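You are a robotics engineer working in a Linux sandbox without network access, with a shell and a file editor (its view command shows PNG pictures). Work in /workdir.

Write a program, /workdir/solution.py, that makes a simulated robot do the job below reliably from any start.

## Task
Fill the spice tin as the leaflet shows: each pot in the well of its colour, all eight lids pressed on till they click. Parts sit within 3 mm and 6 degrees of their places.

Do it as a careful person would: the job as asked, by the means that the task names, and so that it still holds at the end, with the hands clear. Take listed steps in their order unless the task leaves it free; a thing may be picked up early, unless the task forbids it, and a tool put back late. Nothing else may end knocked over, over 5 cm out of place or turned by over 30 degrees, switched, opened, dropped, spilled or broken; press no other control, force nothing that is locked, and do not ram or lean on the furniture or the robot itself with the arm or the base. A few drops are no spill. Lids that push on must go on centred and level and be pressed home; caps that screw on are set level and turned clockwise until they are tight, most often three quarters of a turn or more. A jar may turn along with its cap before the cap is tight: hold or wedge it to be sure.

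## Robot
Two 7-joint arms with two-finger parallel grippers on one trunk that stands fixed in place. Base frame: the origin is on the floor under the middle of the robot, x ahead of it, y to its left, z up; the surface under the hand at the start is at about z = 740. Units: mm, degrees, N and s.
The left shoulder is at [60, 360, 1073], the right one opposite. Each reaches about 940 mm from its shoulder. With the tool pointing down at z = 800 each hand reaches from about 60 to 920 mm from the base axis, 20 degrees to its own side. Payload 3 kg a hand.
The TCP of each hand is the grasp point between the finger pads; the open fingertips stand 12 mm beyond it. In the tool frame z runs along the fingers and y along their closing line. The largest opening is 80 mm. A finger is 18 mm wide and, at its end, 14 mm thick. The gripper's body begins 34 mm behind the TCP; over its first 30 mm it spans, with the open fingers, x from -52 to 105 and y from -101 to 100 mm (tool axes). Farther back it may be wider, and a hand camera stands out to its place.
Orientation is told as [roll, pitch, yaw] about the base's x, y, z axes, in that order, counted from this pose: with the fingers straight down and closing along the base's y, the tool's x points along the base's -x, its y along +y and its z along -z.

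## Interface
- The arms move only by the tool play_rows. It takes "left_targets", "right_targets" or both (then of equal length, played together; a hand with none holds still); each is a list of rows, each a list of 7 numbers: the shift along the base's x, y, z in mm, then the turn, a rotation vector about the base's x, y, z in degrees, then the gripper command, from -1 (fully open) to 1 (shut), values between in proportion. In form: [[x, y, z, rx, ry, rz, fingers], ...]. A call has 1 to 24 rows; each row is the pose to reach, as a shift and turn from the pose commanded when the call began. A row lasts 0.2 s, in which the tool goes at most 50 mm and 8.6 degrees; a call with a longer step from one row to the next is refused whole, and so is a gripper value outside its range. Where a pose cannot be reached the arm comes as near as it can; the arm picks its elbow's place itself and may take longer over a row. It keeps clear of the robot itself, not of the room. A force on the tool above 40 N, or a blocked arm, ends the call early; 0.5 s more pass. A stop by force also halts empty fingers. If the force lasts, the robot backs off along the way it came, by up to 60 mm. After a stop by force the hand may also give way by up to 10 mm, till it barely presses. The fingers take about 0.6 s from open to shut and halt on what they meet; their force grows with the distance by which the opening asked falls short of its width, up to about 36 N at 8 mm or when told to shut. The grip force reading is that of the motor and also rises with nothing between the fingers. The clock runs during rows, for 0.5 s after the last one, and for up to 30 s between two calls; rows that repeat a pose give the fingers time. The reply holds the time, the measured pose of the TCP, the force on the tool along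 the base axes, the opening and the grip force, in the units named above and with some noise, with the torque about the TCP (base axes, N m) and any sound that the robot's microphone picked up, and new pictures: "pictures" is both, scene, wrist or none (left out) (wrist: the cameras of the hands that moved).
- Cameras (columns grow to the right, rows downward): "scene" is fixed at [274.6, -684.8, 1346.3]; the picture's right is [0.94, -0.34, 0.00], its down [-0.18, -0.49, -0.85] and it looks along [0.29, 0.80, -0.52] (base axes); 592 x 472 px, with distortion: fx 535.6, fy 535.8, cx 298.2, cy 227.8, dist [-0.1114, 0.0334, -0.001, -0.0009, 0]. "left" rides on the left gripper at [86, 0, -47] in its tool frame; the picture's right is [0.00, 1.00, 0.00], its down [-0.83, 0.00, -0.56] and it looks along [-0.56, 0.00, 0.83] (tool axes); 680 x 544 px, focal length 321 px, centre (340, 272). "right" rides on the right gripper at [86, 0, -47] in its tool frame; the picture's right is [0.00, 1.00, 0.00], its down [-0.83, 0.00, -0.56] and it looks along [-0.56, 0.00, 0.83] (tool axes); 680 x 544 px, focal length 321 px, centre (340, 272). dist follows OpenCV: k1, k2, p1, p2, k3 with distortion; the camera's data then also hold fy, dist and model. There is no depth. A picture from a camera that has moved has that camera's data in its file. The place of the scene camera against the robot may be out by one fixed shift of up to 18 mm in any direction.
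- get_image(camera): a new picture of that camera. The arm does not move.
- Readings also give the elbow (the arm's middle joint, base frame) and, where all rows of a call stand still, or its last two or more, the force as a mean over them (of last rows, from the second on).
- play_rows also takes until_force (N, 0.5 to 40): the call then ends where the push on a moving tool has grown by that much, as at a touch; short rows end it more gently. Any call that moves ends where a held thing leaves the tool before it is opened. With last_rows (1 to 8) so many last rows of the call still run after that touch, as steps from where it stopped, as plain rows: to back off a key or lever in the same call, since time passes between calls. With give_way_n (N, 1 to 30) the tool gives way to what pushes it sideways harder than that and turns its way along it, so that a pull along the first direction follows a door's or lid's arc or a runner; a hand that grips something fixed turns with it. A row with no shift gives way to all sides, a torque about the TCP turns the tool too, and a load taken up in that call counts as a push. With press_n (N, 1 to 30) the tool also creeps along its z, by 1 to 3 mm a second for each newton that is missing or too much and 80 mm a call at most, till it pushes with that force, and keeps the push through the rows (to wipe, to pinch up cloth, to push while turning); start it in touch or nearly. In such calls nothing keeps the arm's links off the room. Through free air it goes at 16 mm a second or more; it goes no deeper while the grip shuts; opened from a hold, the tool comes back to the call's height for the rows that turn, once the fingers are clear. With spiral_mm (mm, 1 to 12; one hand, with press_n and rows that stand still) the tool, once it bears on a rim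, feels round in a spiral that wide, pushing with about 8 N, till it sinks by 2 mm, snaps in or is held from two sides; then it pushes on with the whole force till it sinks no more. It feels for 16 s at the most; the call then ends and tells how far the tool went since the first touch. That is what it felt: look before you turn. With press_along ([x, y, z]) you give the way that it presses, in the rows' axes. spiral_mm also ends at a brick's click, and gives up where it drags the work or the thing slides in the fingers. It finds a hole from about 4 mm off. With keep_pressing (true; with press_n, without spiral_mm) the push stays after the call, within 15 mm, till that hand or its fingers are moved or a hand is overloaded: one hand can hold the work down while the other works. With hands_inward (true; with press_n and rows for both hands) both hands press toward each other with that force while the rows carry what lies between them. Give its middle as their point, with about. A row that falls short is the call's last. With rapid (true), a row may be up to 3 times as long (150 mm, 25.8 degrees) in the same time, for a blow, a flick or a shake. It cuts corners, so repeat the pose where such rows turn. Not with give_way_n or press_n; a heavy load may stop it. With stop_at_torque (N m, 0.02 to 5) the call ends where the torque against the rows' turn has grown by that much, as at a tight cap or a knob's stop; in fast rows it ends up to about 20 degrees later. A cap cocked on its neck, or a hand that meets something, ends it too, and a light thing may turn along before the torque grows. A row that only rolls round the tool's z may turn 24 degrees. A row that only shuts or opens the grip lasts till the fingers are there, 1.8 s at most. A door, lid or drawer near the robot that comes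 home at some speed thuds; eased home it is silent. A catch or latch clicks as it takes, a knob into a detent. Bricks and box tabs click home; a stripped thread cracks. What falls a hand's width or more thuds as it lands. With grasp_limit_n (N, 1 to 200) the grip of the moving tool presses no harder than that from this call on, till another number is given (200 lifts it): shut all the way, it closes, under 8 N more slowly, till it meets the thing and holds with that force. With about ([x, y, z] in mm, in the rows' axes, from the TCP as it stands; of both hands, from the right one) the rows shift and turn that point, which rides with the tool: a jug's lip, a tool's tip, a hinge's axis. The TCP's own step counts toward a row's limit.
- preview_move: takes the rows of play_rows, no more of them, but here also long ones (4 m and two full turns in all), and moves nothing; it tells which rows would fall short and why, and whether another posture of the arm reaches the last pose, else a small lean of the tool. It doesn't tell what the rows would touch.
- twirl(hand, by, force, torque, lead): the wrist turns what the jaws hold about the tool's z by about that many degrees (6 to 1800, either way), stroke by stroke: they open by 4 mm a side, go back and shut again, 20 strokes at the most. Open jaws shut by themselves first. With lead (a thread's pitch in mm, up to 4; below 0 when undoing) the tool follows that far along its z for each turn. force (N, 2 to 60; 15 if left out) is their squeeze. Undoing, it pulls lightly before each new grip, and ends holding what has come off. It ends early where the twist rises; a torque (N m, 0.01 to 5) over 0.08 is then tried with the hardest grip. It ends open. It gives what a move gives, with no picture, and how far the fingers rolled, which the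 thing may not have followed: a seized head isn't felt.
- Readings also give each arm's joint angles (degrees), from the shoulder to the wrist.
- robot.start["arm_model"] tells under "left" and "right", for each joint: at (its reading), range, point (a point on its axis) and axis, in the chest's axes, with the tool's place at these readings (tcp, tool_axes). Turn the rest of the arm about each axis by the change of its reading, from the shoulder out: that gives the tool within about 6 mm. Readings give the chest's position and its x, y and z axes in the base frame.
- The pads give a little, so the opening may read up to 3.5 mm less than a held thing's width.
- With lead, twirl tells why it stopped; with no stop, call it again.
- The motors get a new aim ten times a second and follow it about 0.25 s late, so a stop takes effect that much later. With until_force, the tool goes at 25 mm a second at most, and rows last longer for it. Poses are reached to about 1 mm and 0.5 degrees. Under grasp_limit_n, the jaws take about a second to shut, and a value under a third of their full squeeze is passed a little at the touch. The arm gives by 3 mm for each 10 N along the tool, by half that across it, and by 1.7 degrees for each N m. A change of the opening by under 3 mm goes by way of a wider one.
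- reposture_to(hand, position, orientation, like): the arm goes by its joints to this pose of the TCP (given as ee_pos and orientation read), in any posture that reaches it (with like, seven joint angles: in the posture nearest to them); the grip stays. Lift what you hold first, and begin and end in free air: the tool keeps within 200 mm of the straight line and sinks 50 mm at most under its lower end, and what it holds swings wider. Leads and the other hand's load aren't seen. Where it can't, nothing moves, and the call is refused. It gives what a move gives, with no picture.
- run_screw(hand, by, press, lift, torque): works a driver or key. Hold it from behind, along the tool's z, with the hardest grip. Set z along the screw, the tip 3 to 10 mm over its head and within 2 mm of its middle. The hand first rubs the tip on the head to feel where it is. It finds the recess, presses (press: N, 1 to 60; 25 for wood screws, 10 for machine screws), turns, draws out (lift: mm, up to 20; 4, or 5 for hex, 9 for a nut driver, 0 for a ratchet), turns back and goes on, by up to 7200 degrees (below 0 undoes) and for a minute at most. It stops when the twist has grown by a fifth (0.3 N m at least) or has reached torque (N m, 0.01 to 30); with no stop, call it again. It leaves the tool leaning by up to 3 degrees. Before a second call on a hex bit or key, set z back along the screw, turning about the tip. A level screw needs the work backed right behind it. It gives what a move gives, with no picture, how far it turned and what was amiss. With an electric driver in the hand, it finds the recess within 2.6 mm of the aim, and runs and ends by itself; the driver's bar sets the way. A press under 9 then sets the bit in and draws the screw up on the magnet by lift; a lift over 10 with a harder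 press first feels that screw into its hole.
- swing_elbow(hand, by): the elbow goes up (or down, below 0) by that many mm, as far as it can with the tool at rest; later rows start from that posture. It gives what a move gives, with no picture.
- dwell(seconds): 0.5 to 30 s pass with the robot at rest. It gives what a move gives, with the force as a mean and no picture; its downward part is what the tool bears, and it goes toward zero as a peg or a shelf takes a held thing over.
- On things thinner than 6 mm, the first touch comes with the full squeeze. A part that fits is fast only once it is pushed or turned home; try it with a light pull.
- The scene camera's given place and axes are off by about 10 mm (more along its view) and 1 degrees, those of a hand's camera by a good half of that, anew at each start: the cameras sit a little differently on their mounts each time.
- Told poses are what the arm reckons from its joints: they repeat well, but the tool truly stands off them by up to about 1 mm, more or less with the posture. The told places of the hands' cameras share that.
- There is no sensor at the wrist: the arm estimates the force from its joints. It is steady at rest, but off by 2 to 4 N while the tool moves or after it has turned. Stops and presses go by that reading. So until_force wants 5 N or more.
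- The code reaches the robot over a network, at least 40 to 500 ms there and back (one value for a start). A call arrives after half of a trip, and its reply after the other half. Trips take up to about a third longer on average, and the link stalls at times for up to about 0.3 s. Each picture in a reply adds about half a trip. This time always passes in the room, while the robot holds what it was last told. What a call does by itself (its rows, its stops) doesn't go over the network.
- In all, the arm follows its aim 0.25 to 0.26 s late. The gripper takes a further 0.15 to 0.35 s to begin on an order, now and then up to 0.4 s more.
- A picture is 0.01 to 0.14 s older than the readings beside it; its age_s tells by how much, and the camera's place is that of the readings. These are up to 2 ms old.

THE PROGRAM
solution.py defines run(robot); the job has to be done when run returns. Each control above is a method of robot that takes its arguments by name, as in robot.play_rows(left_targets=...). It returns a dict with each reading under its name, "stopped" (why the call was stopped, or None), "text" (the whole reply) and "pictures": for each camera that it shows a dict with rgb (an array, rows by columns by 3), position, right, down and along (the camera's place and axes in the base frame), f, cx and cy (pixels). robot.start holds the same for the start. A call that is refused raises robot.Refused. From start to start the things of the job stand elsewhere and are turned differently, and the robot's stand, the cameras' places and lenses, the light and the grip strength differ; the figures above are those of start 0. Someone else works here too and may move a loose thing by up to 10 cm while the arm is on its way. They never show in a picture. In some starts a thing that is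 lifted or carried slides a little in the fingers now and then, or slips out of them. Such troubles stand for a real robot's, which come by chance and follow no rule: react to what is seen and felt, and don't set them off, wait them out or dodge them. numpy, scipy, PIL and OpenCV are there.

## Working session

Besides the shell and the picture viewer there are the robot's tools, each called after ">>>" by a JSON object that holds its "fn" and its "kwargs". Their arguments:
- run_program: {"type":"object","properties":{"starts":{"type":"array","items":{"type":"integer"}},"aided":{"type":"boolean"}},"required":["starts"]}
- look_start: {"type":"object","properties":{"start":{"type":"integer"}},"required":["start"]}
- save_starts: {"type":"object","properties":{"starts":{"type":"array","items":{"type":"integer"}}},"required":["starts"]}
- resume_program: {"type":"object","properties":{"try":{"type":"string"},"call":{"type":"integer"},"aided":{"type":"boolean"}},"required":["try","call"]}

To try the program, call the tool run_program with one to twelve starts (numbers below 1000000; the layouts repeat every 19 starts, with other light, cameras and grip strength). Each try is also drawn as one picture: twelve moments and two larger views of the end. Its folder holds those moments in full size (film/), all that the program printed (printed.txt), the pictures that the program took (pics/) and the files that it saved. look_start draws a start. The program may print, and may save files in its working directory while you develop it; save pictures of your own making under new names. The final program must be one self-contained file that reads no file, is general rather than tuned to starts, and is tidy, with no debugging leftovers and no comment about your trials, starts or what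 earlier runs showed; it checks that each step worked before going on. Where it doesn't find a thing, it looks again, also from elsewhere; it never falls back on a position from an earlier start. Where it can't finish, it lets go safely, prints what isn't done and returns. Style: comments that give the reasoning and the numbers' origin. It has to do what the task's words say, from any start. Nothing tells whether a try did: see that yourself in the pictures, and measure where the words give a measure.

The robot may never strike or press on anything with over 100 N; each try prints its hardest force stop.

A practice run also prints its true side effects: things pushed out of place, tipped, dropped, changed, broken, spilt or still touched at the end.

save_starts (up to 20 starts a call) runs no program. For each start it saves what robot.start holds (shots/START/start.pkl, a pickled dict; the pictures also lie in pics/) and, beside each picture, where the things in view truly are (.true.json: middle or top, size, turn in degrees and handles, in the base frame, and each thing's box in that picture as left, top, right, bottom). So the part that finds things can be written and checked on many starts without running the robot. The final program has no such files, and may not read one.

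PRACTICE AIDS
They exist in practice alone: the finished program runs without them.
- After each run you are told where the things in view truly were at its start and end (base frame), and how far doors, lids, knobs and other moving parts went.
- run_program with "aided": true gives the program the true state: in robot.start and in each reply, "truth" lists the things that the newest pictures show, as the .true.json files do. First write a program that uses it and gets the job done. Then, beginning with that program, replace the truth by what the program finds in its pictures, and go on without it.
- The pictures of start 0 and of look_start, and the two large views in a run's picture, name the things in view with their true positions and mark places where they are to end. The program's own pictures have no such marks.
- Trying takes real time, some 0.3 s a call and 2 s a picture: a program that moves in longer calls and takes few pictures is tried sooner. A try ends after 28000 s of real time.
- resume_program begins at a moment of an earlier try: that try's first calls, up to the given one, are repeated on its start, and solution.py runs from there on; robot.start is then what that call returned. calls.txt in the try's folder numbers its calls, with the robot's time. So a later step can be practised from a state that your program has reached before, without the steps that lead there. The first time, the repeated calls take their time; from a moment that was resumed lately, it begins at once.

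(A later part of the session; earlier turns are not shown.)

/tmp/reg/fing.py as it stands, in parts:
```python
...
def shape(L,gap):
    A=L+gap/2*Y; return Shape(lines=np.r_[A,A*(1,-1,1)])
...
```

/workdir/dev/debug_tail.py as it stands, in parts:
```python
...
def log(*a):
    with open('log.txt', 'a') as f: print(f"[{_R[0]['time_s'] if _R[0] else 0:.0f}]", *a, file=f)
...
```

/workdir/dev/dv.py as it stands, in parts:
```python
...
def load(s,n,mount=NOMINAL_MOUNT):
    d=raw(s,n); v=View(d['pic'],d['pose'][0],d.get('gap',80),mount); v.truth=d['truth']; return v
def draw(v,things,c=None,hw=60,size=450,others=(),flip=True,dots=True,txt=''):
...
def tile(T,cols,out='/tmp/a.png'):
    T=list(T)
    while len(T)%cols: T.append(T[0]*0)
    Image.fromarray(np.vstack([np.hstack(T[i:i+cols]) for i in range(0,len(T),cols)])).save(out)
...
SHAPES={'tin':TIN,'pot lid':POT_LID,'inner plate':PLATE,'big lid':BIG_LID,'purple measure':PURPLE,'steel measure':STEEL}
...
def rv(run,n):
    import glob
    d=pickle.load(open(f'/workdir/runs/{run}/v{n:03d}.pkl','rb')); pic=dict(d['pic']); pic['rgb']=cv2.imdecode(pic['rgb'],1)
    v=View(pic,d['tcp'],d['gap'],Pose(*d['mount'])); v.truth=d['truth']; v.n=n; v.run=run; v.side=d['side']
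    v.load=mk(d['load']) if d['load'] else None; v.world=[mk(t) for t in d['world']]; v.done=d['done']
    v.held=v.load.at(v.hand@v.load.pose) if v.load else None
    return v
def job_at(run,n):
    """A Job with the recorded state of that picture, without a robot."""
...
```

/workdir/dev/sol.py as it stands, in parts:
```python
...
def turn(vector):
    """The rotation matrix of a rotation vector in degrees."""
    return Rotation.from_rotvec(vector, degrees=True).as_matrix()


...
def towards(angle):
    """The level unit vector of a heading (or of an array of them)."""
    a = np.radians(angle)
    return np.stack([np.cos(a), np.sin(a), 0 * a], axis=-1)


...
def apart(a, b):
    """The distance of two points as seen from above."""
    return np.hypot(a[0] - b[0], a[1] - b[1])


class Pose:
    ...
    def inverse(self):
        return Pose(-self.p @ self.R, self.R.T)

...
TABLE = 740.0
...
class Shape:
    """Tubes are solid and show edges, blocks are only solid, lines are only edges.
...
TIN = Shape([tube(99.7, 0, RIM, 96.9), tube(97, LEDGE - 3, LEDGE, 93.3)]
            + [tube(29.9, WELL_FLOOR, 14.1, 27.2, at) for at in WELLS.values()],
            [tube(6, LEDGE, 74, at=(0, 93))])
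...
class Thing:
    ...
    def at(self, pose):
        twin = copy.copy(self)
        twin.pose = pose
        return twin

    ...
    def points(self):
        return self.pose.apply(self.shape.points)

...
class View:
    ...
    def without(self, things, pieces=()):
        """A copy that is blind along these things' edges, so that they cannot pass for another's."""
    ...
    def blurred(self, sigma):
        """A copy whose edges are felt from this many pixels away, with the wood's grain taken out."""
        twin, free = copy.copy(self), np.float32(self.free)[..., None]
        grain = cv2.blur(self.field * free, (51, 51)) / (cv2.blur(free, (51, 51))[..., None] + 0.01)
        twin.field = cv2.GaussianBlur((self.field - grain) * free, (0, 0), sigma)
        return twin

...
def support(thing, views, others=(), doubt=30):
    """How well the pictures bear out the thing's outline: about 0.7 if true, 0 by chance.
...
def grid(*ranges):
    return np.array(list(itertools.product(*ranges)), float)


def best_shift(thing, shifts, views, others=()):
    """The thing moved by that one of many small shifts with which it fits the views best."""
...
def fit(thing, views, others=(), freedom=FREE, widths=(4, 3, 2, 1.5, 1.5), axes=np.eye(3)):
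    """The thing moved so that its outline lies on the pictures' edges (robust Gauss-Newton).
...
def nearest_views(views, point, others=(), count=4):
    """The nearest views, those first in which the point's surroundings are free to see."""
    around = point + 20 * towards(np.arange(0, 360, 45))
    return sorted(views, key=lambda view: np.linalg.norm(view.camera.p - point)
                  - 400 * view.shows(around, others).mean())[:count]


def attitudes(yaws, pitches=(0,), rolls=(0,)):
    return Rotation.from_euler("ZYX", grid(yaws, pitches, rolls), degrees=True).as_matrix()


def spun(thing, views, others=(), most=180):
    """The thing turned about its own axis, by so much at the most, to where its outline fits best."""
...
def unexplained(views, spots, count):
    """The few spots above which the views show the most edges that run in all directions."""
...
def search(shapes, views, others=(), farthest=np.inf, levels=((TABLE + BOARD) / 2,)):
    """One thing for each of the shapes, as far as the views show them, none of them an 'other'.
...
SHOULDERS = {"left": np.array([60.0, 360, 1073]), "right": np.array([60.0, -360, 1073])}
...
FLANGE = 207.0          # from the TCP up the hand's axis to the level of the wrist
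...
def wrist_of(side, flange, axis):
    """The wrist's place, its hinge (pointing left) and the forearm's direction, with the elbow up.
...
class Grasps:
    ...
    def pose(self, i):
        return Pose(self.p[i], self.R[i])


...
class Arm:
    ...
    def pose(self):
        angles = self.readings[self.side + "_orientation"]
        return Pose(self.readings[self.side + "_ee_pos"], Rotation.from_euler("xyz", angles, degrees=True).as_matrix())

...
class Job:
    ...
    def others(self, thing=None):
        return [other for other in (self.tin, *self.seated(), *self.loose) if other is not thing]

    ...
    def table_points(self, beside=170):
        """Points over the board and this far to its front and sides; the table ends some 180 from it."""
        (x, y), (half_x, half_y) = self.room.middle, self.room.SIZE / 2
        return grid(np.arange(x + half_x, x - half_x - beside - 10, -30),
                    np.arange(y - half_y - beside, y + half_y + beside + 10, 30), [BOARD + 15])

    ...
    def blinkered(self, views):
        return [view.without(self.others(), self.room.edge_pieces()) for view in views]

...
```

```bash
cd /workdir && f(){ grep -vE "STOCK|^\S+   tin|FIND|RECOVER|TILTED pot lid|TILTED (dal|curry leaf) pot .* (1|2).$" runs/024_start$1/log.txt | cut -c1-${5:-175} | grep -m1 -B$3 -A$4 -E "$2"; echo; }; f 136 DROP 0 8; f 138 "DROP inner" 0 14; f 139 "hand's way" 8 1; f 139 "fell short" 4 1 260; f 140 "fell short" 4 1 260; f 140 "DROP big" 0 6
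```

```text
[176] !! DROP turmeric [739.4  49.  887.9]
[178] !! SETBACK in play it slipped out of the fingers
[190]   sits turmeric pot [32, 33] [ 4.4 -2.3  0. ] tilt 0.0 [0.41] err [ 5.7 -1.8 -7.2] tilt 0.0/90
[190] PLAN turmeric pot [744.7  46.2 754.8] y-89.7 t0.0 cost inf left lean -25.0 w 50.0 
[190] !! STAND UP turmeric [744.7  46.2 754.8] y-89.7 t0.0
[207] !! SETBACK in recheck it is not where it was
[222]   sits turmeric pot [35, 36] [ 4.2 -2.5  0. ] tilt 0.0 [0.43] err [ 5.4 -1.9 -6.4] tilt 0.0/90
[222] PLAN turmeric pot [744.4  46.1 755.6] y-89.7 t0.0 cost inf left lean -25.0 w 50.0 
[222] !! STAND UP turmeric [744.4  46.1 755.6] y-89.7 t0.0

[1542] !! DROP inner plate [726.3 234.8 892.6]
[1544] !! SETBACK in play it slipped out of the fingers
[1586] !! TILTED notched inner plate [735.0, 260.0, 800.0] 24
[1586]   new [] missing ['inner plate']
[1682] !! TILTED notched inner plate [735.0, 260.0, 800.0] 24
[1682]   new [] missing ['inner plate']
[1758] !! TILTED notched inner plate [735.0, 260.0, 800.0] 24
[1758]   new [('inner plate', '[ 703.7 -232.9  740. ] y11.0 t0.0')] missing []
[1758] PLAN inner plate [ 703.7 -232.9  740. ] y11.0 t0.0 cost inf left lean -20.0 w 22.0 
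[1843] !! TILTED notched inner plate [735.0, 260.0, 800.0] 24
[1843]   new [('inner plate', '[ 701.5 -234.8  740. ] y-0.0 t0.0')] missing []
[1843] PLAN inner plate [ 701.5 -234.8  740. ] y-0.0 t0.0 cost inf left lean -20.0 w 22.0 
[1926] !! TILTED notched inner plate [735.0, 260.0, 800.0] 24
[1926]   new [('inner plate', '[ 725.8 -224.4  733.3] y20.8 t19.5')] missing []
[1926] PLAN inner plate [ 725.8 -224.4  733.3] y20.8 t19.5 cost inf left lean -20.0 w 22.0 

[371] !! TILTED salt pot [388.0, 464.0, 765.0] 90
[418] !! IDENT [70, 69, 68, 67] [689.2 471.2 740. ] y0.0 t0.0 0.26 None
[460] !! IDENT [71, 72, 73, 66] [369.7 459.  770.4] y17.7 t90.5 0.75 [405.6 470.2 764.7] y-162.1 t90.3 err [-0.5  0.4 -0.4] tilt 90.3/90
[460]   new [('salt', '[405.6 470.2 764.7] y-162.1 t90.3')] missing []
[460] PLAN salt pot [405.6 470.2 764.7] y-162.1 t90.3 cost inf left lean -25.0 w 50.0 
[460] !! STAND UP salt [405.6 470.2 764.7] y-162.1 t90.3
[473]   recheck [74] None 0.66 [406.  470.3 764.5] y-162.2 t89.7 err [-0.1  0.5 -0.4] tilt 89.7/90
[475]     play l {'until_force': 8} left [  0.6   0.3 -32.8] F [0.5, 2.3, -0.7] gap 67.8 ['left hand out of reach, approached as far as the arm can: row 6 (row 6: joint 4 at i
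[475] !! SETBACK in pick something is in the hand's way
[496] !! TILTED salt pot [388.0, 464.0, 765.0] 90

[1147]   recheck [173, 172] None 0.67 [734.5 243.9 793.2] y8.9 t179.9 err [-0.5  0.9 -0.8] tilt 179.9/180
[1152]   picked 30 [ 0.1  0.  -3.4] [-0.4 -0. ] 48.3 [ -3  46  14  93 -15  42 -71]
[1166]   lowered [580.  425.  790.1] y179.1 t114.6 hand left [583.3 425.1 791. ] y6.4 t64.8 [ -4  65  -3  61   1 117  -1] [381.1, 391.9, 1126.9]
[1168]     play l {} left [10.1  1.1  4.5] F [0.7, 0.3, 0.0] gap 66.6 ['left hand out of reach, approached as far as the arm can: row 2 (row 2: the arm is stretched; short by 11.0 mm']
[1168] !! SETBACK in stand_up the left arm fell short
[1187] !! TILTED turmeric pot [578.0, 421.0, 777.0] 90

[386]   recheck [60, 59] None 0.71 [516.5 449.  790.1] y108.6 t179.4 err [-0.3  1.1  0.1] tilt 179.4/180
[392]   picked 4.5 [ 5.9  0.  13. ] [-24.2  -0. ] 48.6 [ 41  40 -53 147 -45 -19  90]
[406]   lowered [620.  400.  782.1] y68.2 t95.0 hand left [606.2 398.6 780.2] y4.7 t60.1 [  4  68 -14  58  10 115  -5] [383.9, 357.0, 1114.1]
[410]     play l {} left [12.2  0.3  6.7] F [0.7, -1.7, -2.5] gap 66.8 ['left hand out of reach, approached as far as the arm can: row 2 (row 2: the arm is stretched; short by 13.0 mm']
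[410] !! SETBACK in stand_up the left arm fell short
[442] !! TILTED turmeric pot [605.0, 395.0, 777.0] 90

[2393] !! DROP big lid [686.  181.8 922.3]
[2394] !! SETBACK in play it slipped out of the fingers
[2405]   sits big lid [323, 324] None
[2500] !! IDENT [336, 335, 338, 337] [785.9 434.  752. ] y-131.4 t0.0 0.70 [786.3 435.8 752. ] y-131.3 t0.0 err [-0.1  1.9  0.4] tilt 0.0/0 dyaw -0.3
[2500]   new [('steel measure', '[786.3 435.8 752. ] y-131.3 t0.0')] missing ['big lid']
[2603]   new [] missing ['big lid']
[2659]   new [] missing ['big lid']
```

```bash
cd /workdir && grep -A40 "DROP big" runs/024_start140/log.txt | grep -vE "FIND|RECOVER|SETBACK" | cut -c1-160 | head -24;  grep -A28 "DROP cumin" runs/024_start141/log.txt | grep -E "TILTED|IDENT|new|sits" | cut -c1-160; grep -m2 "RECOVER salt" runs/024_start139/log.txt >/dev/null; grep -A1 "hand's way" runs/024_start139/log.txt | grep RECOVER | cut -c1-100; cat > dev/t1.py <<'E'
from dv import *
T=[draw(rv('024_start136',n),[],(739,48,781),70,400) for n in (32,33)]
T+=[draw(rv('024_start140',n),[],None,70,400) for n in (323,324)]
tile(T,4)
E
python3 dev/t1.py
```

```text
[2393] !! DROP big lid [686.  181.8 922.3]
[2405]   tin [323, 324] False 0.20 [684.8 181.2 750.5] y-89.7 t0.0 err [-0.2  1.2 -1.5] tilt 0.0/0 dyaw 0.3
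[2405]   sits big lid [323, 324] None
[2447] STOCK 327 334 {}
[2500] !! IDENT [336, 335, 338, 337] [785.9 434.  752. ] y-131.4 t0.0 0.70 [786.3 435.8 752. ] y-131.3 t0.0 err [-0.1  1.9  0.4] tilt 0.0/0 dyaw -0.3
[2500]   new [('steel measure', '[786.3 435.8 752. ] y-131.3 t0.0')] missing ['big lid']
[2603] STOCK 341 359 {}
[2603]   new [] missing ['big lid']
[2659] STOCK 364 366 {}
[2659]   new [] missing ['big lid']
[2752] STOCK 369 388 {}
[2752]   new [] missing ['big lid']
[2821] STOCK 393 396 {}
[2821]   new [] missing ['big lid']
[2924] STOCK 399 418 {}
[2924]   new [] missing ['big lid']
[2995] STOCK 423 428 {}
[2995]   new [('big lid', '[686.9 158.4 822.4] y0.1 t10.6')] missing []
[2995] PLAN big lid [686.9 158.4 822.4] y0.1 t10.6 cost 1.4 left lean 0.0 w 30.0 
[3034]   tin [429, 430] True 0.72 [684.5 180.7 750.7] y-88.9 t0.0 err [-0.5  0.7 -1.3] tilt 0.0/0 dyaw 1.1
[3039]   recheck [431] None 0.79 [686.8 158.8 821.9] y0.2 t10.6 err -
[3043]   recheck [432] None 0.73 [687.3 159.5 821.7] y0.2 t10.6 err -
[3043]   recheck [432, 431] None 0.75 [687.2 159.3 821.7] y-0.2 t10.6 err -
[3048]   picked [  0.1  -0.1 -43.2] [ 0.1 -0.1] 28.3 [  8  37  13  96 -21  53   5]
[355]   sits cumin pot [61, 62] None
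[386] !! TILTED cumin pot [547.0, -238.0, 777.0] 90
[413] !! IDENT [73, 72, 71, 74] [ 810.6 -262.7  728.8] y0.5 t12.1 0.23 None
[413]   new [] missing ['cumin pot']
[509] !! TILTED cumin pot [547.0, -238.0, 777.0] 90
[565] !! IDENT [99, 98, 101, 85] [769.6 376.9 758.9] y-135.0 t58.6 0.29 None
[599] !! IDENT [105, 104, 102, 103] [735.1 -30.5 764.6] y-160.2 t25.4 0.38 None
[631] !! IDENT [101, 99, 98, 109] [816.9 429.6 756.2] y-141.8 t58.9 0.18 None
[664] !! IDENT [102, 110, 112, 111] [765.4  41.2 764.9] y-130.2 t39.2 0.37 None
[664]   new [] missing ['cumin pot']
[678]   sits cumin pot [114, 115] None
[724] !! TILTED cumin pot [547.0, -238.0, 777.0] 90
[724] !! IDENT [119, 125, 126, 121] [857.2 -11.  756.2] y12.3 t57.7 0.47 None
[724] !! IDENT [125, 120, 121, 122] [857.4 -27.2 756.8] y1.4 t57.7 0.60 [859.1 -46.8 755.9] y1.4 t57.2 err -
[724]   new [('cumin', '[859.1 -46.8 755.9] y1.4 t57.2')] missing []
[475] !! RECOVER salt pot [384.5 463.3 832.4] y17.9 t9.9 67.8 []
[560] !! RECOVER salt pot [384.4 463.3 832.3] y17.6 t9.8 67.8 []
[692] !! RECOVER salt pot [384.5 464.3 832.5] y-162.5 t9.9 67.8 []
```

View /tmp/a.png

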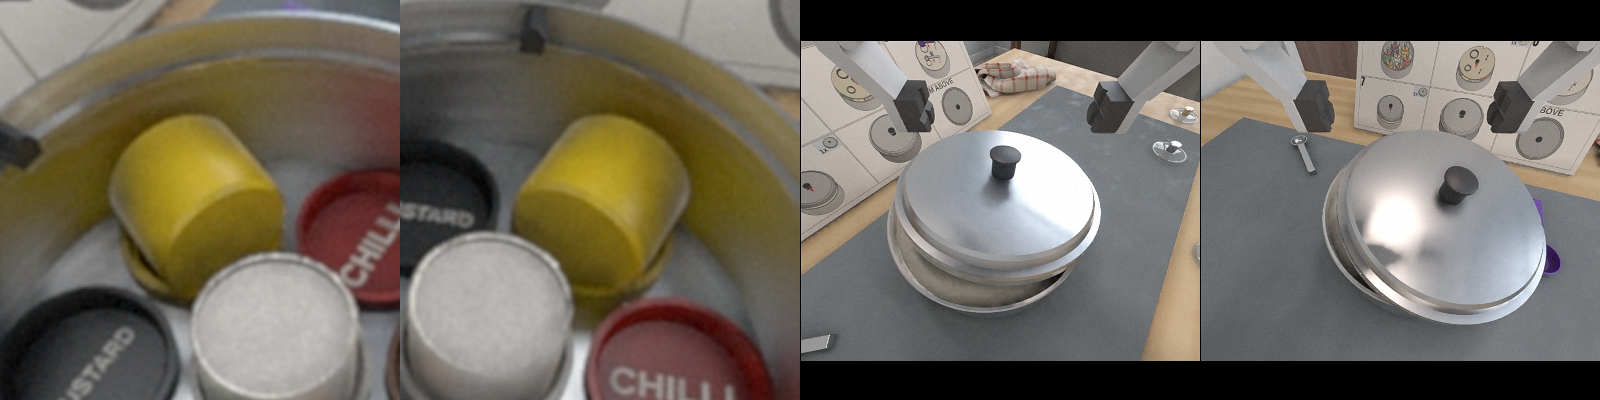

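```bash
cd /workdir && cat > dev/mkcases.py <<'E'
from dv import *
import glob,re,ast
C=[]
for f in sorted(glob.glob('/workdir/runs/02[2-9]_*/log.txt')+glob.glob('/workdir/runs/03*/log.txt')):
    run=f.split('/')[-2]; L=open(f).read().split('\n'); seen={}; near=None; miss=[]
    for i,l in enumerate(L):
        m=re.search(r"FIND (\[.*?\]) \((?:array\((.*?)\),)?\)",l)
        if m: miss=ast.literal_eval(m[1]); near=m[2] and np.array(ast.literal_eval(m[2])); k=0
        m=re.search(r"STOCK (\d+) (\d+)",l)
        if m and miss:
            k+=1
            for l2 in L[i+1:i+8]:
                t=re.search(r"TILTED (.*?) (\[.*\]) (\d+)",l2)
                if not t: break
                name={'notched inner plate':'inner plate','big round lid':'big lid','small steel measure':'steel measure'}.get(t[1],t[1]); c=np.array(ast.literal_eval(t[2]))
                if (name in miss or (name=='pot lid' and int(t[3])>40 and 'lid' in miss[0])):
                    key=(name,*np.round(c/15)); seen[key]=seen.get(key,0)+1
                    if seen[key]<=2: C.append((run,int(m[1]),int(m[2]),near if k==1 else None,name,c,int(t[3])))
C+=[('024_start140',a,b,np.array([686,182,922.]),'big lid',np.array([687,155,845.]),11) for a,b in ((327,334),(364,366),(393,396))]
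pickle.dump(C,open('/workdir/dev/cases2.pkl','wb')); print(len(C))
print([(c[0][-3:],c[1],c[4][:5],c[6]) for c in C if 'pot' not in c[4]])
for R,p in ((turn(17.9*Z)@turn(-10*Y),(384.5,463.3,832.4)),):
    print(np.linalg.norm(wrist_of('left',(p+FLANGE*R[:,2])[None],R[None,:,2])[0]-SHOULDERS['left']))
E
python3 dev/mkcases.py; cat > dev/t2.py <<'E'
from dv import *
def one(c):
    run,a,b,near,name,ctr,tilt=c
    j=job_at(run,b); views=j.blinkered([rv(run,n) for n in range(a,b+1)]); area=j.table_points()
    if near is not None: area=area[apart(area.T,near)<170]
    if apart(area.T,ctr).min()>30: return ''
    spots = (area[:, None] * (1, 1, 0) + grid((-10, 0, 10), (-10, 0, 10), [TABLE])).reshape(-1, 3)
    spots = spots[apart(spots.T, j.tin.pose.p) > TIN.radius + 10]
    plain = [view.without([], [thing.points for thing in j.loose if thing.shape.radius < 30]) for view in views]
    S=np.array(unexplained(plain,spots,20)); d=apart(S.T,ctr); k=np.flatnonzero(d<34)
    return f'{run[1:3]}_{run[-3:]}/{a} {name[:4]} {k[0] if len(k) else "--"}:{d.min():.0f} | '
from multiprocessing import Pool
C=[c for c in pickle.load(open('/workdir/dev/cases2.pkl','rb')) if c[4].endswith('pot') and c[6]>40 and c[5][2]<780]
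print(''.join(Pool(2).map(one,C)))
E
python3 dev/t2.py
```

```text
72
[('130', 163, 'inner', 25), ('130', 174, 'inner', 25), ('137', 177, 'inner', 26), ('137', 199, 'inner', 26), ('138', 207, 'inner', 24), ('138', 216, 'inner', 24), ('139', 339, 'inner', 24), ('139', 357, 'inner', 24), ('139', 504, 'inner', 6), ('139', 520, 'inner', 6), ('141', 244, 'inner', 7), ('140', 327, 'big l', 11), ('140', 364, 'big l', 11), ('140', 393, 'big l', 11)]
224.4225191627921
22_114/39 salt 0:9 | 22_114/63 salt 0:10 | 22_114/98 salt 0:19 | 22_115/38 salt 2:19 | 22_115/67 salt 0:9 | 22_115/96 salt 0:7 | 22_117/79 salt 0:6 | 22_117/91 salt 0:6 | 22_117/120 must 0:18 | 22_117/198 dal  0:7 | 22_117/225 dal  0:17 | 22_117/247 dal  0:4 | 22_119/55 salt 1:15 | 22_119/77 salt 0:15 | 22_119/99 salt 0:9 | 22_127/58 must 0:11 | 22_127/71 must 6:10 | 23_133/75 curr 0:21 | 24_138/119 dal  0:16 | 24_138/128 dal  0:3 | 24_138/159 cumi 0:12 | 24_138/175 cumi 0:9 | 24_139/31 salt 0:14 | 24_139/48 salt 0:11 | 24_139/64 salt 0:16 | 24_139/79 salt 0:10 | 24_139/159 turm --:53 | 24_139/178 turm 0:8 | 24_139/246 chil 1:1 | 24_139/306 cumi 0:15 | 24_140/52 turm 0:17 | 24_140/65 turm 0:7 | 24_140/128 chil 0:5 | 24_140/142 chil 0:19 | 24_140/192 curr 0:17 | 24_141/77 cumi 6:16 | 24_141/202 curr 0:13 | 24_141/213 curr 0:16 | 
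```

```bash
cd /workdir && cat > dev/t2.py <<'E'
from dv import *
import time
cv2.setNumThreads(1)
def tilts(angles, spacing):
    return np.concatenate([attitudes(np.arange(0, 360, spacing / max(np.sin(np.radians(tilt)), 0.01)), [tilt]) for tilt in angles])
PROPPED=tilts(range(0,41,8),8)
def propped(shape, spot, views, others):
    radius, level = shape.tubes[0, [3, 5]]
    rim = Shape(lines=[radius * towards(a + np.array([-2, 2])) + level * Z for a in range(0, 360, 18)])
    soft = [view.blurred(3.5 * view.focal / np.linalg.norm(view.camera.p - spot)) for view in views]
    shifts = grid(range(-84, 85, 7), range(-84, 85, 7), range(0, 120, 9))
    starts = [best_shift(Thing("", rim, Pose(spot - R[:, 2] * level, R)), shifts, soft) for R in PROPPED]
    starts.sort(key=lambda start: -support(start, soft))
    fits=[]
    for start in starts[:8]:
        th=fit(start, views, (), widths=(12, 9, 6, 4))
        th=fit(spun(Thing('',shape,th.pose),views,others),views,others,widths=(7,5,3,2,1.5))
        fits.append(th)
    return max(fits,key=lambda th:support(th,views,others,300)),fits
def one(c):
    run,a,b,near,name,ctr,tilt=c; t=time.time()
    j=job_at(run,b); views=j.blinkered([rv(run,n) for n in range(a,b+1)])
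    if near is None: near=ctr+(30,-40,0)
    spot=np.r_[near[:2],TABLE+4]; views=nearest_views(views,spot+50*Z); sh=SHAPES[name]
    th,fits=propped(sh,spot,views,j.others())
    return f'{run} {a} {name} {len(views)} {apart(near,ctr):.0f} err {th.middle-ctr} tilt {th.pose.tilt:.0f}/{tilt} s {support(th,views,j.others()):.2f} {[int(np.linalg.norm(f.middle-ctr)) for f in fits]} {time.time()-t:.0f}s'
from multiprocessing import Pool
C=[c for c in pickle.load(open('/workdir/dev/cases2.pkl','rb')) if c[4] in ('inner plate','big lid')]
print(len(PROPPED)); print('\n'.join(Pool(2).map(one,C)))
E
python3 dev/t2.py
```

```text
93
023_start130 163 inner plate 4 36 err [-0.34  0.45 -0.54] tilt 25/25 s 0.75 [0, 0, 0, 0, 0, 45, 6, 4] 12s
023_start130 174 inner plate 4 89 err [-0.76  0.71 -0.86] tilt 25/25 s 0.79 [1, 1, 9, 1, 1, 1, 1, 4] 13s
024_start137 177 inner plate 4 101 err [ 56.39 -16.55 -10.51] tilt 23/26 s 0.14 [62, 59, 57, 62, 62, 94, 72, 83] 10s
024_start137 199 inner plate 4 50 err [0.8  2.19 3.79] tilt 20/26 s 0.41 [9, 10, 3, 4, 2, 62, 0, 86] 10s
024_start138 207 inner plate 4 27 err [-0.13 -0.77 -0.13] tilt 24/24 s 0.77 [0, 0, 0, 59, 14, 28, 29, 37] 10s
024_start138 216 inner plate 4 50 err [-0.16 -0.96 -0.85] tilt 24/24 s 0.79 [1, 1, 3, 23, 1, 22, 1, 1] 11s
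024_start139 339 inner plate 4 35 err [-0.81  0.8  -0.8 ] tilt 24/24 s 0.79 [1, 1, 1, 1, 1, 1, 25, 61] 11s
024_start139 357 inner plate 4 50 err [-1.    1.02 -0.77] tilt 24/24 s 0.79 [1, 1, 1, 1, 1, 1, 1, 1] 10s
024_start139 504 inner plate 4 30 err [-1.07  1.46 -1.72] tilt 6/6 s 0.82 [2, 2, 2, 2, 2, 2, 2, 2] 13s
024_start139 520 inner plate 4 50 err [-2.86 -0.52 -1.86] tilt 10/6 s 0.27 [3, 17, 23, 3, 21, 3, 2, 24] 9s
024_start141 244 inner plate 4 56 err [-0.18 -0.43 -0.52] tilt 7/7 s 0.82 [0, 0, 0, 0, 0, 0, 0, 0] 10s
024_start140 327 big lid 4 27 err [ 3.21 -3.37 -1.38] tilt 12/11 s 0.52 [20, 5, 7, 4, 13, 49, 26, 13] 9s
024_start140 364 big lid 3 27 err [-0.25 -1.05 -1.09] tilt 11/11 s 0.73 [4, 27, 1, 1, 25, 32, 11, 20] 5s
024_start140 393 big lid 4 27 err [-3.14 -5.57  4.37] tilt 10/11 s 0.64 [149, 28, 7, 27, 64, 28, 41, 20] 4s
```

```bash
cd /workdir && python3 - <<'E'
s=open('dev/t2.py').read()
i=s.index("    fits=[]"); j=s.index("def one")
s=s[:i]+'''    fits=[]
    mid = [view.blurred(1.2 * view.focal / np.linalg.norm(view.camera.p - spot)) for view in views]
    fine=grid(*[range(-8,9,2)]*3)
    for start in starts[:4]:
        start=max((best_shift(start.at(Pose(start.pose.p, turn(t)@start.pose.R)), fine, mid) for t in grid((-4,-2,0,2,4),(-4,-2,0,2,4),[0])),key=lambda s:support(s,mid))
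        for dz in (0, level):
            th=Thing('',shape,start.pose@Pose(dz*Z))
            fits.append(fit(spun(th,views,others),views,others,widths=(7,5,3,2,1.5)))
    return max(fits,key=lambda th:support(th,views,others,300)),fits
'''+s[j:]
s=s.replace("range(0, 360, 18)","range(0, 360, 24)").replace("[-2, 2]","[-8, 8]")
open('dev/t2.py','w').write(s)
E
python3 dev/t2.py
```

```text
93
023_start130 163 inner plate 4 36 err [-0.34  0.45 -0.54] tilt 25/25 s 0.75 [0, 0, 0, 0, 0, 0, 10, 8] 32s
023_start130 174 inner plate 4 89 err [-0.76  0.71 -0.85] tilt 25/25 s 0.79 [1, 1, 1, 1, 12, 17, 1, 1] 33s
024_start137 177 inner plate 4 101 err [ 54.77 -18.21 -32.18] tilt 27/26 s 0.13 [62, 62, 68, 68, 68, 66, 59, 57] 28s
024_start137 199 inner plate 4 50 err [0.34 5.57 2.22] tilt 30/26 s 0.41 [6, 3, 11, 15, 1, 3, 1, 1] 25s
024_start138 207 inner plate 4 27 err [-0.13 -0.77 -0.13] tilt 24/24 s 0.77 [0, 0, 0, 0, 34, 32, 0, 0] 26s
024_start138 216 inner plate 4 50 err [-0.16 -0.95 -0.85] tilt 24/24 s 0.79 [12, 17, 1, 1, 1, 1, 1, 1] 28s
024_start139 339 inner plate 4 35 err [-0.82  0.76 -0.84] tilt 24/24 s 0.79 [1, 1, 1, 1, 1, 3, 1, 1] 30s
024_start139 357 inner plate 4 50 err [-1.    1.02 -0.77] tilt 24/24 s 0.79 [1, 1, 1, 1, 1, 1, 1, 1] 26s
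024_start139 504 inner plate 4 30 err [-1.07  1.46 -1.72] tilt 6/6 s 0.82 [2, 2, 2, 2, 2, 2, 2, 2] 34s
024_start139 520 inner plate 4 50 err [-2.48  0.4   1.61] tilt 6/6 s 0.40 [2, 1, 2, 2, 23, 24, 3, 2] 26s
024_start141 244 inner plate 4 56 err [-0.14 -0.46 -0.75] tilt 7/7 s 0.82 [0, 0, 0, 0, 0, 0, 0, 0] 25s
024_start140 327 big lid 4 27 err [5.24 6.79 5.9 ] tilt 8/11 s 0.39 [13, 19, 9, 13, 9, 10, 9, 10] 27s
024_start140 364 big lid 3 27 err [-0.28 -1.09 -1.1 ] tilt 11/11 s 0.72 [102, 125, 5, 12, 1, 5, 21, 4] 14s
024_start140 393 big lid 4 27 err [12.51 12.72 -3.12] tilt 18/11 s 0.44 [34, 32, 18, 27, 114, 121, 21, 26] 12s
```

```bash
cd /workdir && python3 - <<'E'
s=open('dev/t2.py').read()
i=s.index("def propped"); j=s.index("def one")
s=s[:i]+'''def propped(shape, spot, views, others):
    circles = shape.tubes[~shape.tubes[:, :2].any(1)]
    sparse, dense = Shape(circles), Shape(circles)
    sparse.points, sparse.tangents = sparse.points[::4], sparse.tangents[::4]
    soft = [view.blurred(3 * view.focal / np.linalg.norm(view.camera.p - spot)) for view in views]
    shifts = grid(range(-84, 85, 7), range(-84, 85, 7), range(0, 120, 9))
    starts = [best_shift(Thing("", sparse, Pose(spot, R)), shifts, soft) for R in PROPPED]
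    starts.sort(key=lambda start: -support(start, soft))
    fits=[]
    for start in starts[:8]:
        th=Thing('',dense,start.pose)
        th=fit(th, views, widths=(12, 9, 6, 4))
        for _ in range(2):
            th=max((fit(best_shift(th.at(Pose(th.pose.p,turn(t)@th.pose.R)),grid(*[range(-8,9,2)]*3),views),views,widths=(4,3,2)) for t in (0*X,3*X,-3*X,3*Y,-3*Y)),key=lambda g:support(g,views)) if len(fits)<3 else th
        fits.append(fit(spun(Thing('',shape,th.pose),views,others),views,others))
    return max(fits,key=lambda th:support(th,views,others,300)),fits
'''+s[j:]
open('dev/t2.py','w').write(s)
E
python3 dev/t2.py; grep -A3 -E "STOCK 199" runs/024_start137/log.txt | cut -c1-150;  grep -B5 -A3 -E "STOCK 520" runs/024_start139/log.txt | cut -c1-150
```

```text
93
023_start130 163 inner plate 4 36 err [-0.37  0.41 -0.65] tilt 25/25 s 0.75 [0, 0, 0, 0, 0, 0, 0, 7] 11s
023_start130 174 inner plate 4 89 err [-0.76  0.74 -0.8 ] tilt 25/25 s 0.79 [1, 1, 1, 10, 1, 1, 1, 1] 13s
024_start137 177 inner plate 4 101 err [ 0.18  0.92 -0.52] tilt 26/26 s 0.72 [1, 189, 186, 182, 179, 181, 45, 16] 9s
024_start137 199 inner plate 4 50 err [-52.92   5.4  -13.13] tilt 7/26 s 0.17 [54, 54, 54, 1, 51, 54, 56, 53] 10s
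024_start138 207 inner plate 4 27 err [-0.13 -0.78 -0.14] tilt 24/24 s 0.77 [0, 0, 0, 0, 0, 54, 0, 0] 11s
024_start138 216 inner plate 4 50 err [-0.16 -0.95 -0.85] tilt 24/24 s 0.79 [1, 1, 1, 1, 1, 1, 1, 1] 11s
024_start139 339 inner plate 4 35 err [-0.81  0.8  -0.8 ] tilt 24/24 s 0.79 [1, 1, 48, 49, 1, 47, 47, 49] 11s
024_start139 357 inner plate 4 50 err [-1.    1.02 -0.77] tilt 24/24 s 0.79 [1, 1, 1, 1, 1, 1, 1, 1] 11s
024_start139 504 inner plate 4 30 err [-1.07  1.46 -1.72] tilt 6/6 s 0.82 [2, 2, 2, 2, 2, 2, 2, 2] 12s
024_start139 520 inner plate 4 50 err [ -1.49   1.82 -15.13] tilt 16/6 s 0.54 [5, 8, 8, 10, 6, 19, 15, 1] 9s
024_start141 244 inner plate 4 56 err [-0.2  -0.4  -0.41] tilt 7/7 s 0.82 [0, 0, 0, 0, 0, 0, 0, 0] 9s
024_start140 327 big lid 4 27 err [ 0.63 -0.69 -0.68] tilt 10/11 s 0.80 [1, 1, 1, 17, 1, 4, 31, 1] 16s
024_start140 364 big lid 3 27 err [  6.64  13.91 -20.34] tilt 19/11 s 0.40 [16, 17, 33, 12, 13, 25, 44, 25] 9s
024_start140 393 big lid 4 27 err [ 1.7   0.04 -2.29] tilt 11/11 s 0.63 [2, 38, 23, 35, 42, 33, 30, 19] 7s
[1373] STOCK 199 217 {}
[1373] !! TILTED notched inner plate [707.0, 314.0, 803.0] 26
[1373] !! TILTED pot lid [475.0, -301.0, 758.0] 14
[1429] !! IDENT [218, 220, 201, 221] [715.4  16.1 751.6] y-175.2 t93.7 0.54 None
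[3482] !! TILTED notched inner plate [757.0, 381.0, 773.0] 6
[3530] !! IDENT [513, 511, 512, 510] [732.8 434.6 748.5] y-43.5 t86.6 0.22 None
[3552] !! elbow [316.0, 474.0, 1241.1]
[3567] !! IDENT [513, 512, 511, 514] [722.6 424.9 752.3] y-42.6 t83.7 0.26 None
[3567]   new [('inner plate', '[755.6 381.4 760.9] y12.1 t5.9')] missing ['steel measure']
[3640] STOCK 520 539 {}
[3640] !! TILTED notched inner plate [757.0, 381.0, 773.0] 6
[3698] !! IDENT [540, 541, 542, 543] [738.8 416.7 749.2] y-87.4 t80.8 0.44 None
[3698]   new [] missing ['steel measure']
```

```bash
cd /workdir && python3 - <<'E'
s=open('dev/t2.py').read()
i=s.index("def propped"); j=s.index("def one")
s=s[:i]+'''def propped(shape, spot, views, others):
    radius, level = shape.tubes[0, [3, 5]]
    rim = Shape(lines=[radius * towards(a + np.array([-8, 8])) + level * Z for a in range(0, 360, 24)])
    knob = Shape(shape.tubes[~shape.tubes[:, :2].any(1) & (shape.tubes[:, 3] < 20)])
    soft = [view.blurred(3.5 * view.focal / np.linalg.norm(view.camera.p - spot)) for view in views]
    shifts = grid(range(-98, 99, 7), range(-98, 99, 7), range(0, 120, 9))
    starts = [best_shift(Thing("", rim, Pose(spot, R)), shifts, soft) for R in PROPPED]
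    starts.sort(key=lambda start: -support(start, soft))
    fits=[]
    for start in starts[:6]:
        pose=fit(start, views, widths=(12, 9, 6, 4)).pose
        pose=best_shift(Thing('',knob,pose),grid(*[np.arange(-15,16,1.5)]*3),views).pose
        top=Pose(shape.height*Z)
        th=max((Thing('',shape,pose@top@Pose(R=R)@top.inverse()) for R in attitudes([0],*[np.arange(-6,7,1.5)]*2)),key=lambda g:support(g,views))
        fits.append(fit(spun(th,views,others),views,others))
    return max(fits,key=lambda th:support(th,views,others,300)),fits
'''+s[j:]
s=s.replace("'big lid')]","'big lid') and c[1] not in (199,520)]")
open('dev/t2.py','w').write(s)
E
python3 dev/t2.py
```

```text
93
023_start130 163 inner plate 4 36 err [-0.34  0.45 -0.54] tilt 25/25 s 0.75 [0, 0, 0, 0, 0, 0] 44s
023_start130 174 inner plate 4 89 err [-0.76  0.74 -0.8 ] tilt 25/25 s 0.79 [1, 1, 1, 1, 1, 1] 47s
024_start137 177 inner plate 4 101 err [ 0.18  0.92 -0.52] tilt 26/26 s 0.72 [1, 1, 1, 1, 1, 1] 38s
024_start138 207 inner plate 4 27 err [-0.13 -0.78 -0.14] tilt 24/24 s 0.77 [0, 59, 0, 0, 0, 0] 35s
024_start138 216 inner plate 4 50 err [-0.16 -0.95 -0.85] tilt 24/24 s 0.79 [1, 1, 1, 1, 1, 1] 37s
024_start139 339 inner plate 4 35 err [-0.81  0.8  -0.8 ] tilt 24/24 s 0.79 [1, 1, 1, 1, 1, 2] 41s
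024_start139 357 inner plate 4 50 err [-1.    1.02 -0.76] tilt 24/24 s 0.79 [1, 1, 1, 1, 1, 1] 35s
024_start139 504 inner plate 4 30 err [-1.07  1.46 -1.72] tilt 6/6 s 0.82 [2, 2, 2, 2, 2, 2] 44s
024_start141 244 inner plate 4 56 err [-0.2  -0.41 -0.43] tilt 7/7 s 0.82 [0, 0, 0, 0, 0, 0] 36s
024_start140 327 big lid 4 27 err [ 0.65 -0.69 -0.64] tilt 10/11 s 0.79 [1, 1, 42, 1, 1, 1] 42s
024_start140 364 big lid 3 27 err [-0.24 -1.07 -1.12] tilt 11/11 s 0.72 [138, 1, 27, 1, 1, 26] 20s
024_start140 393 big lid 4 27 err [121.24 -41.67 -46.03] tilt 40/11 s 0.32 [136, 46, 30, 13, 49, 33] 18s
```

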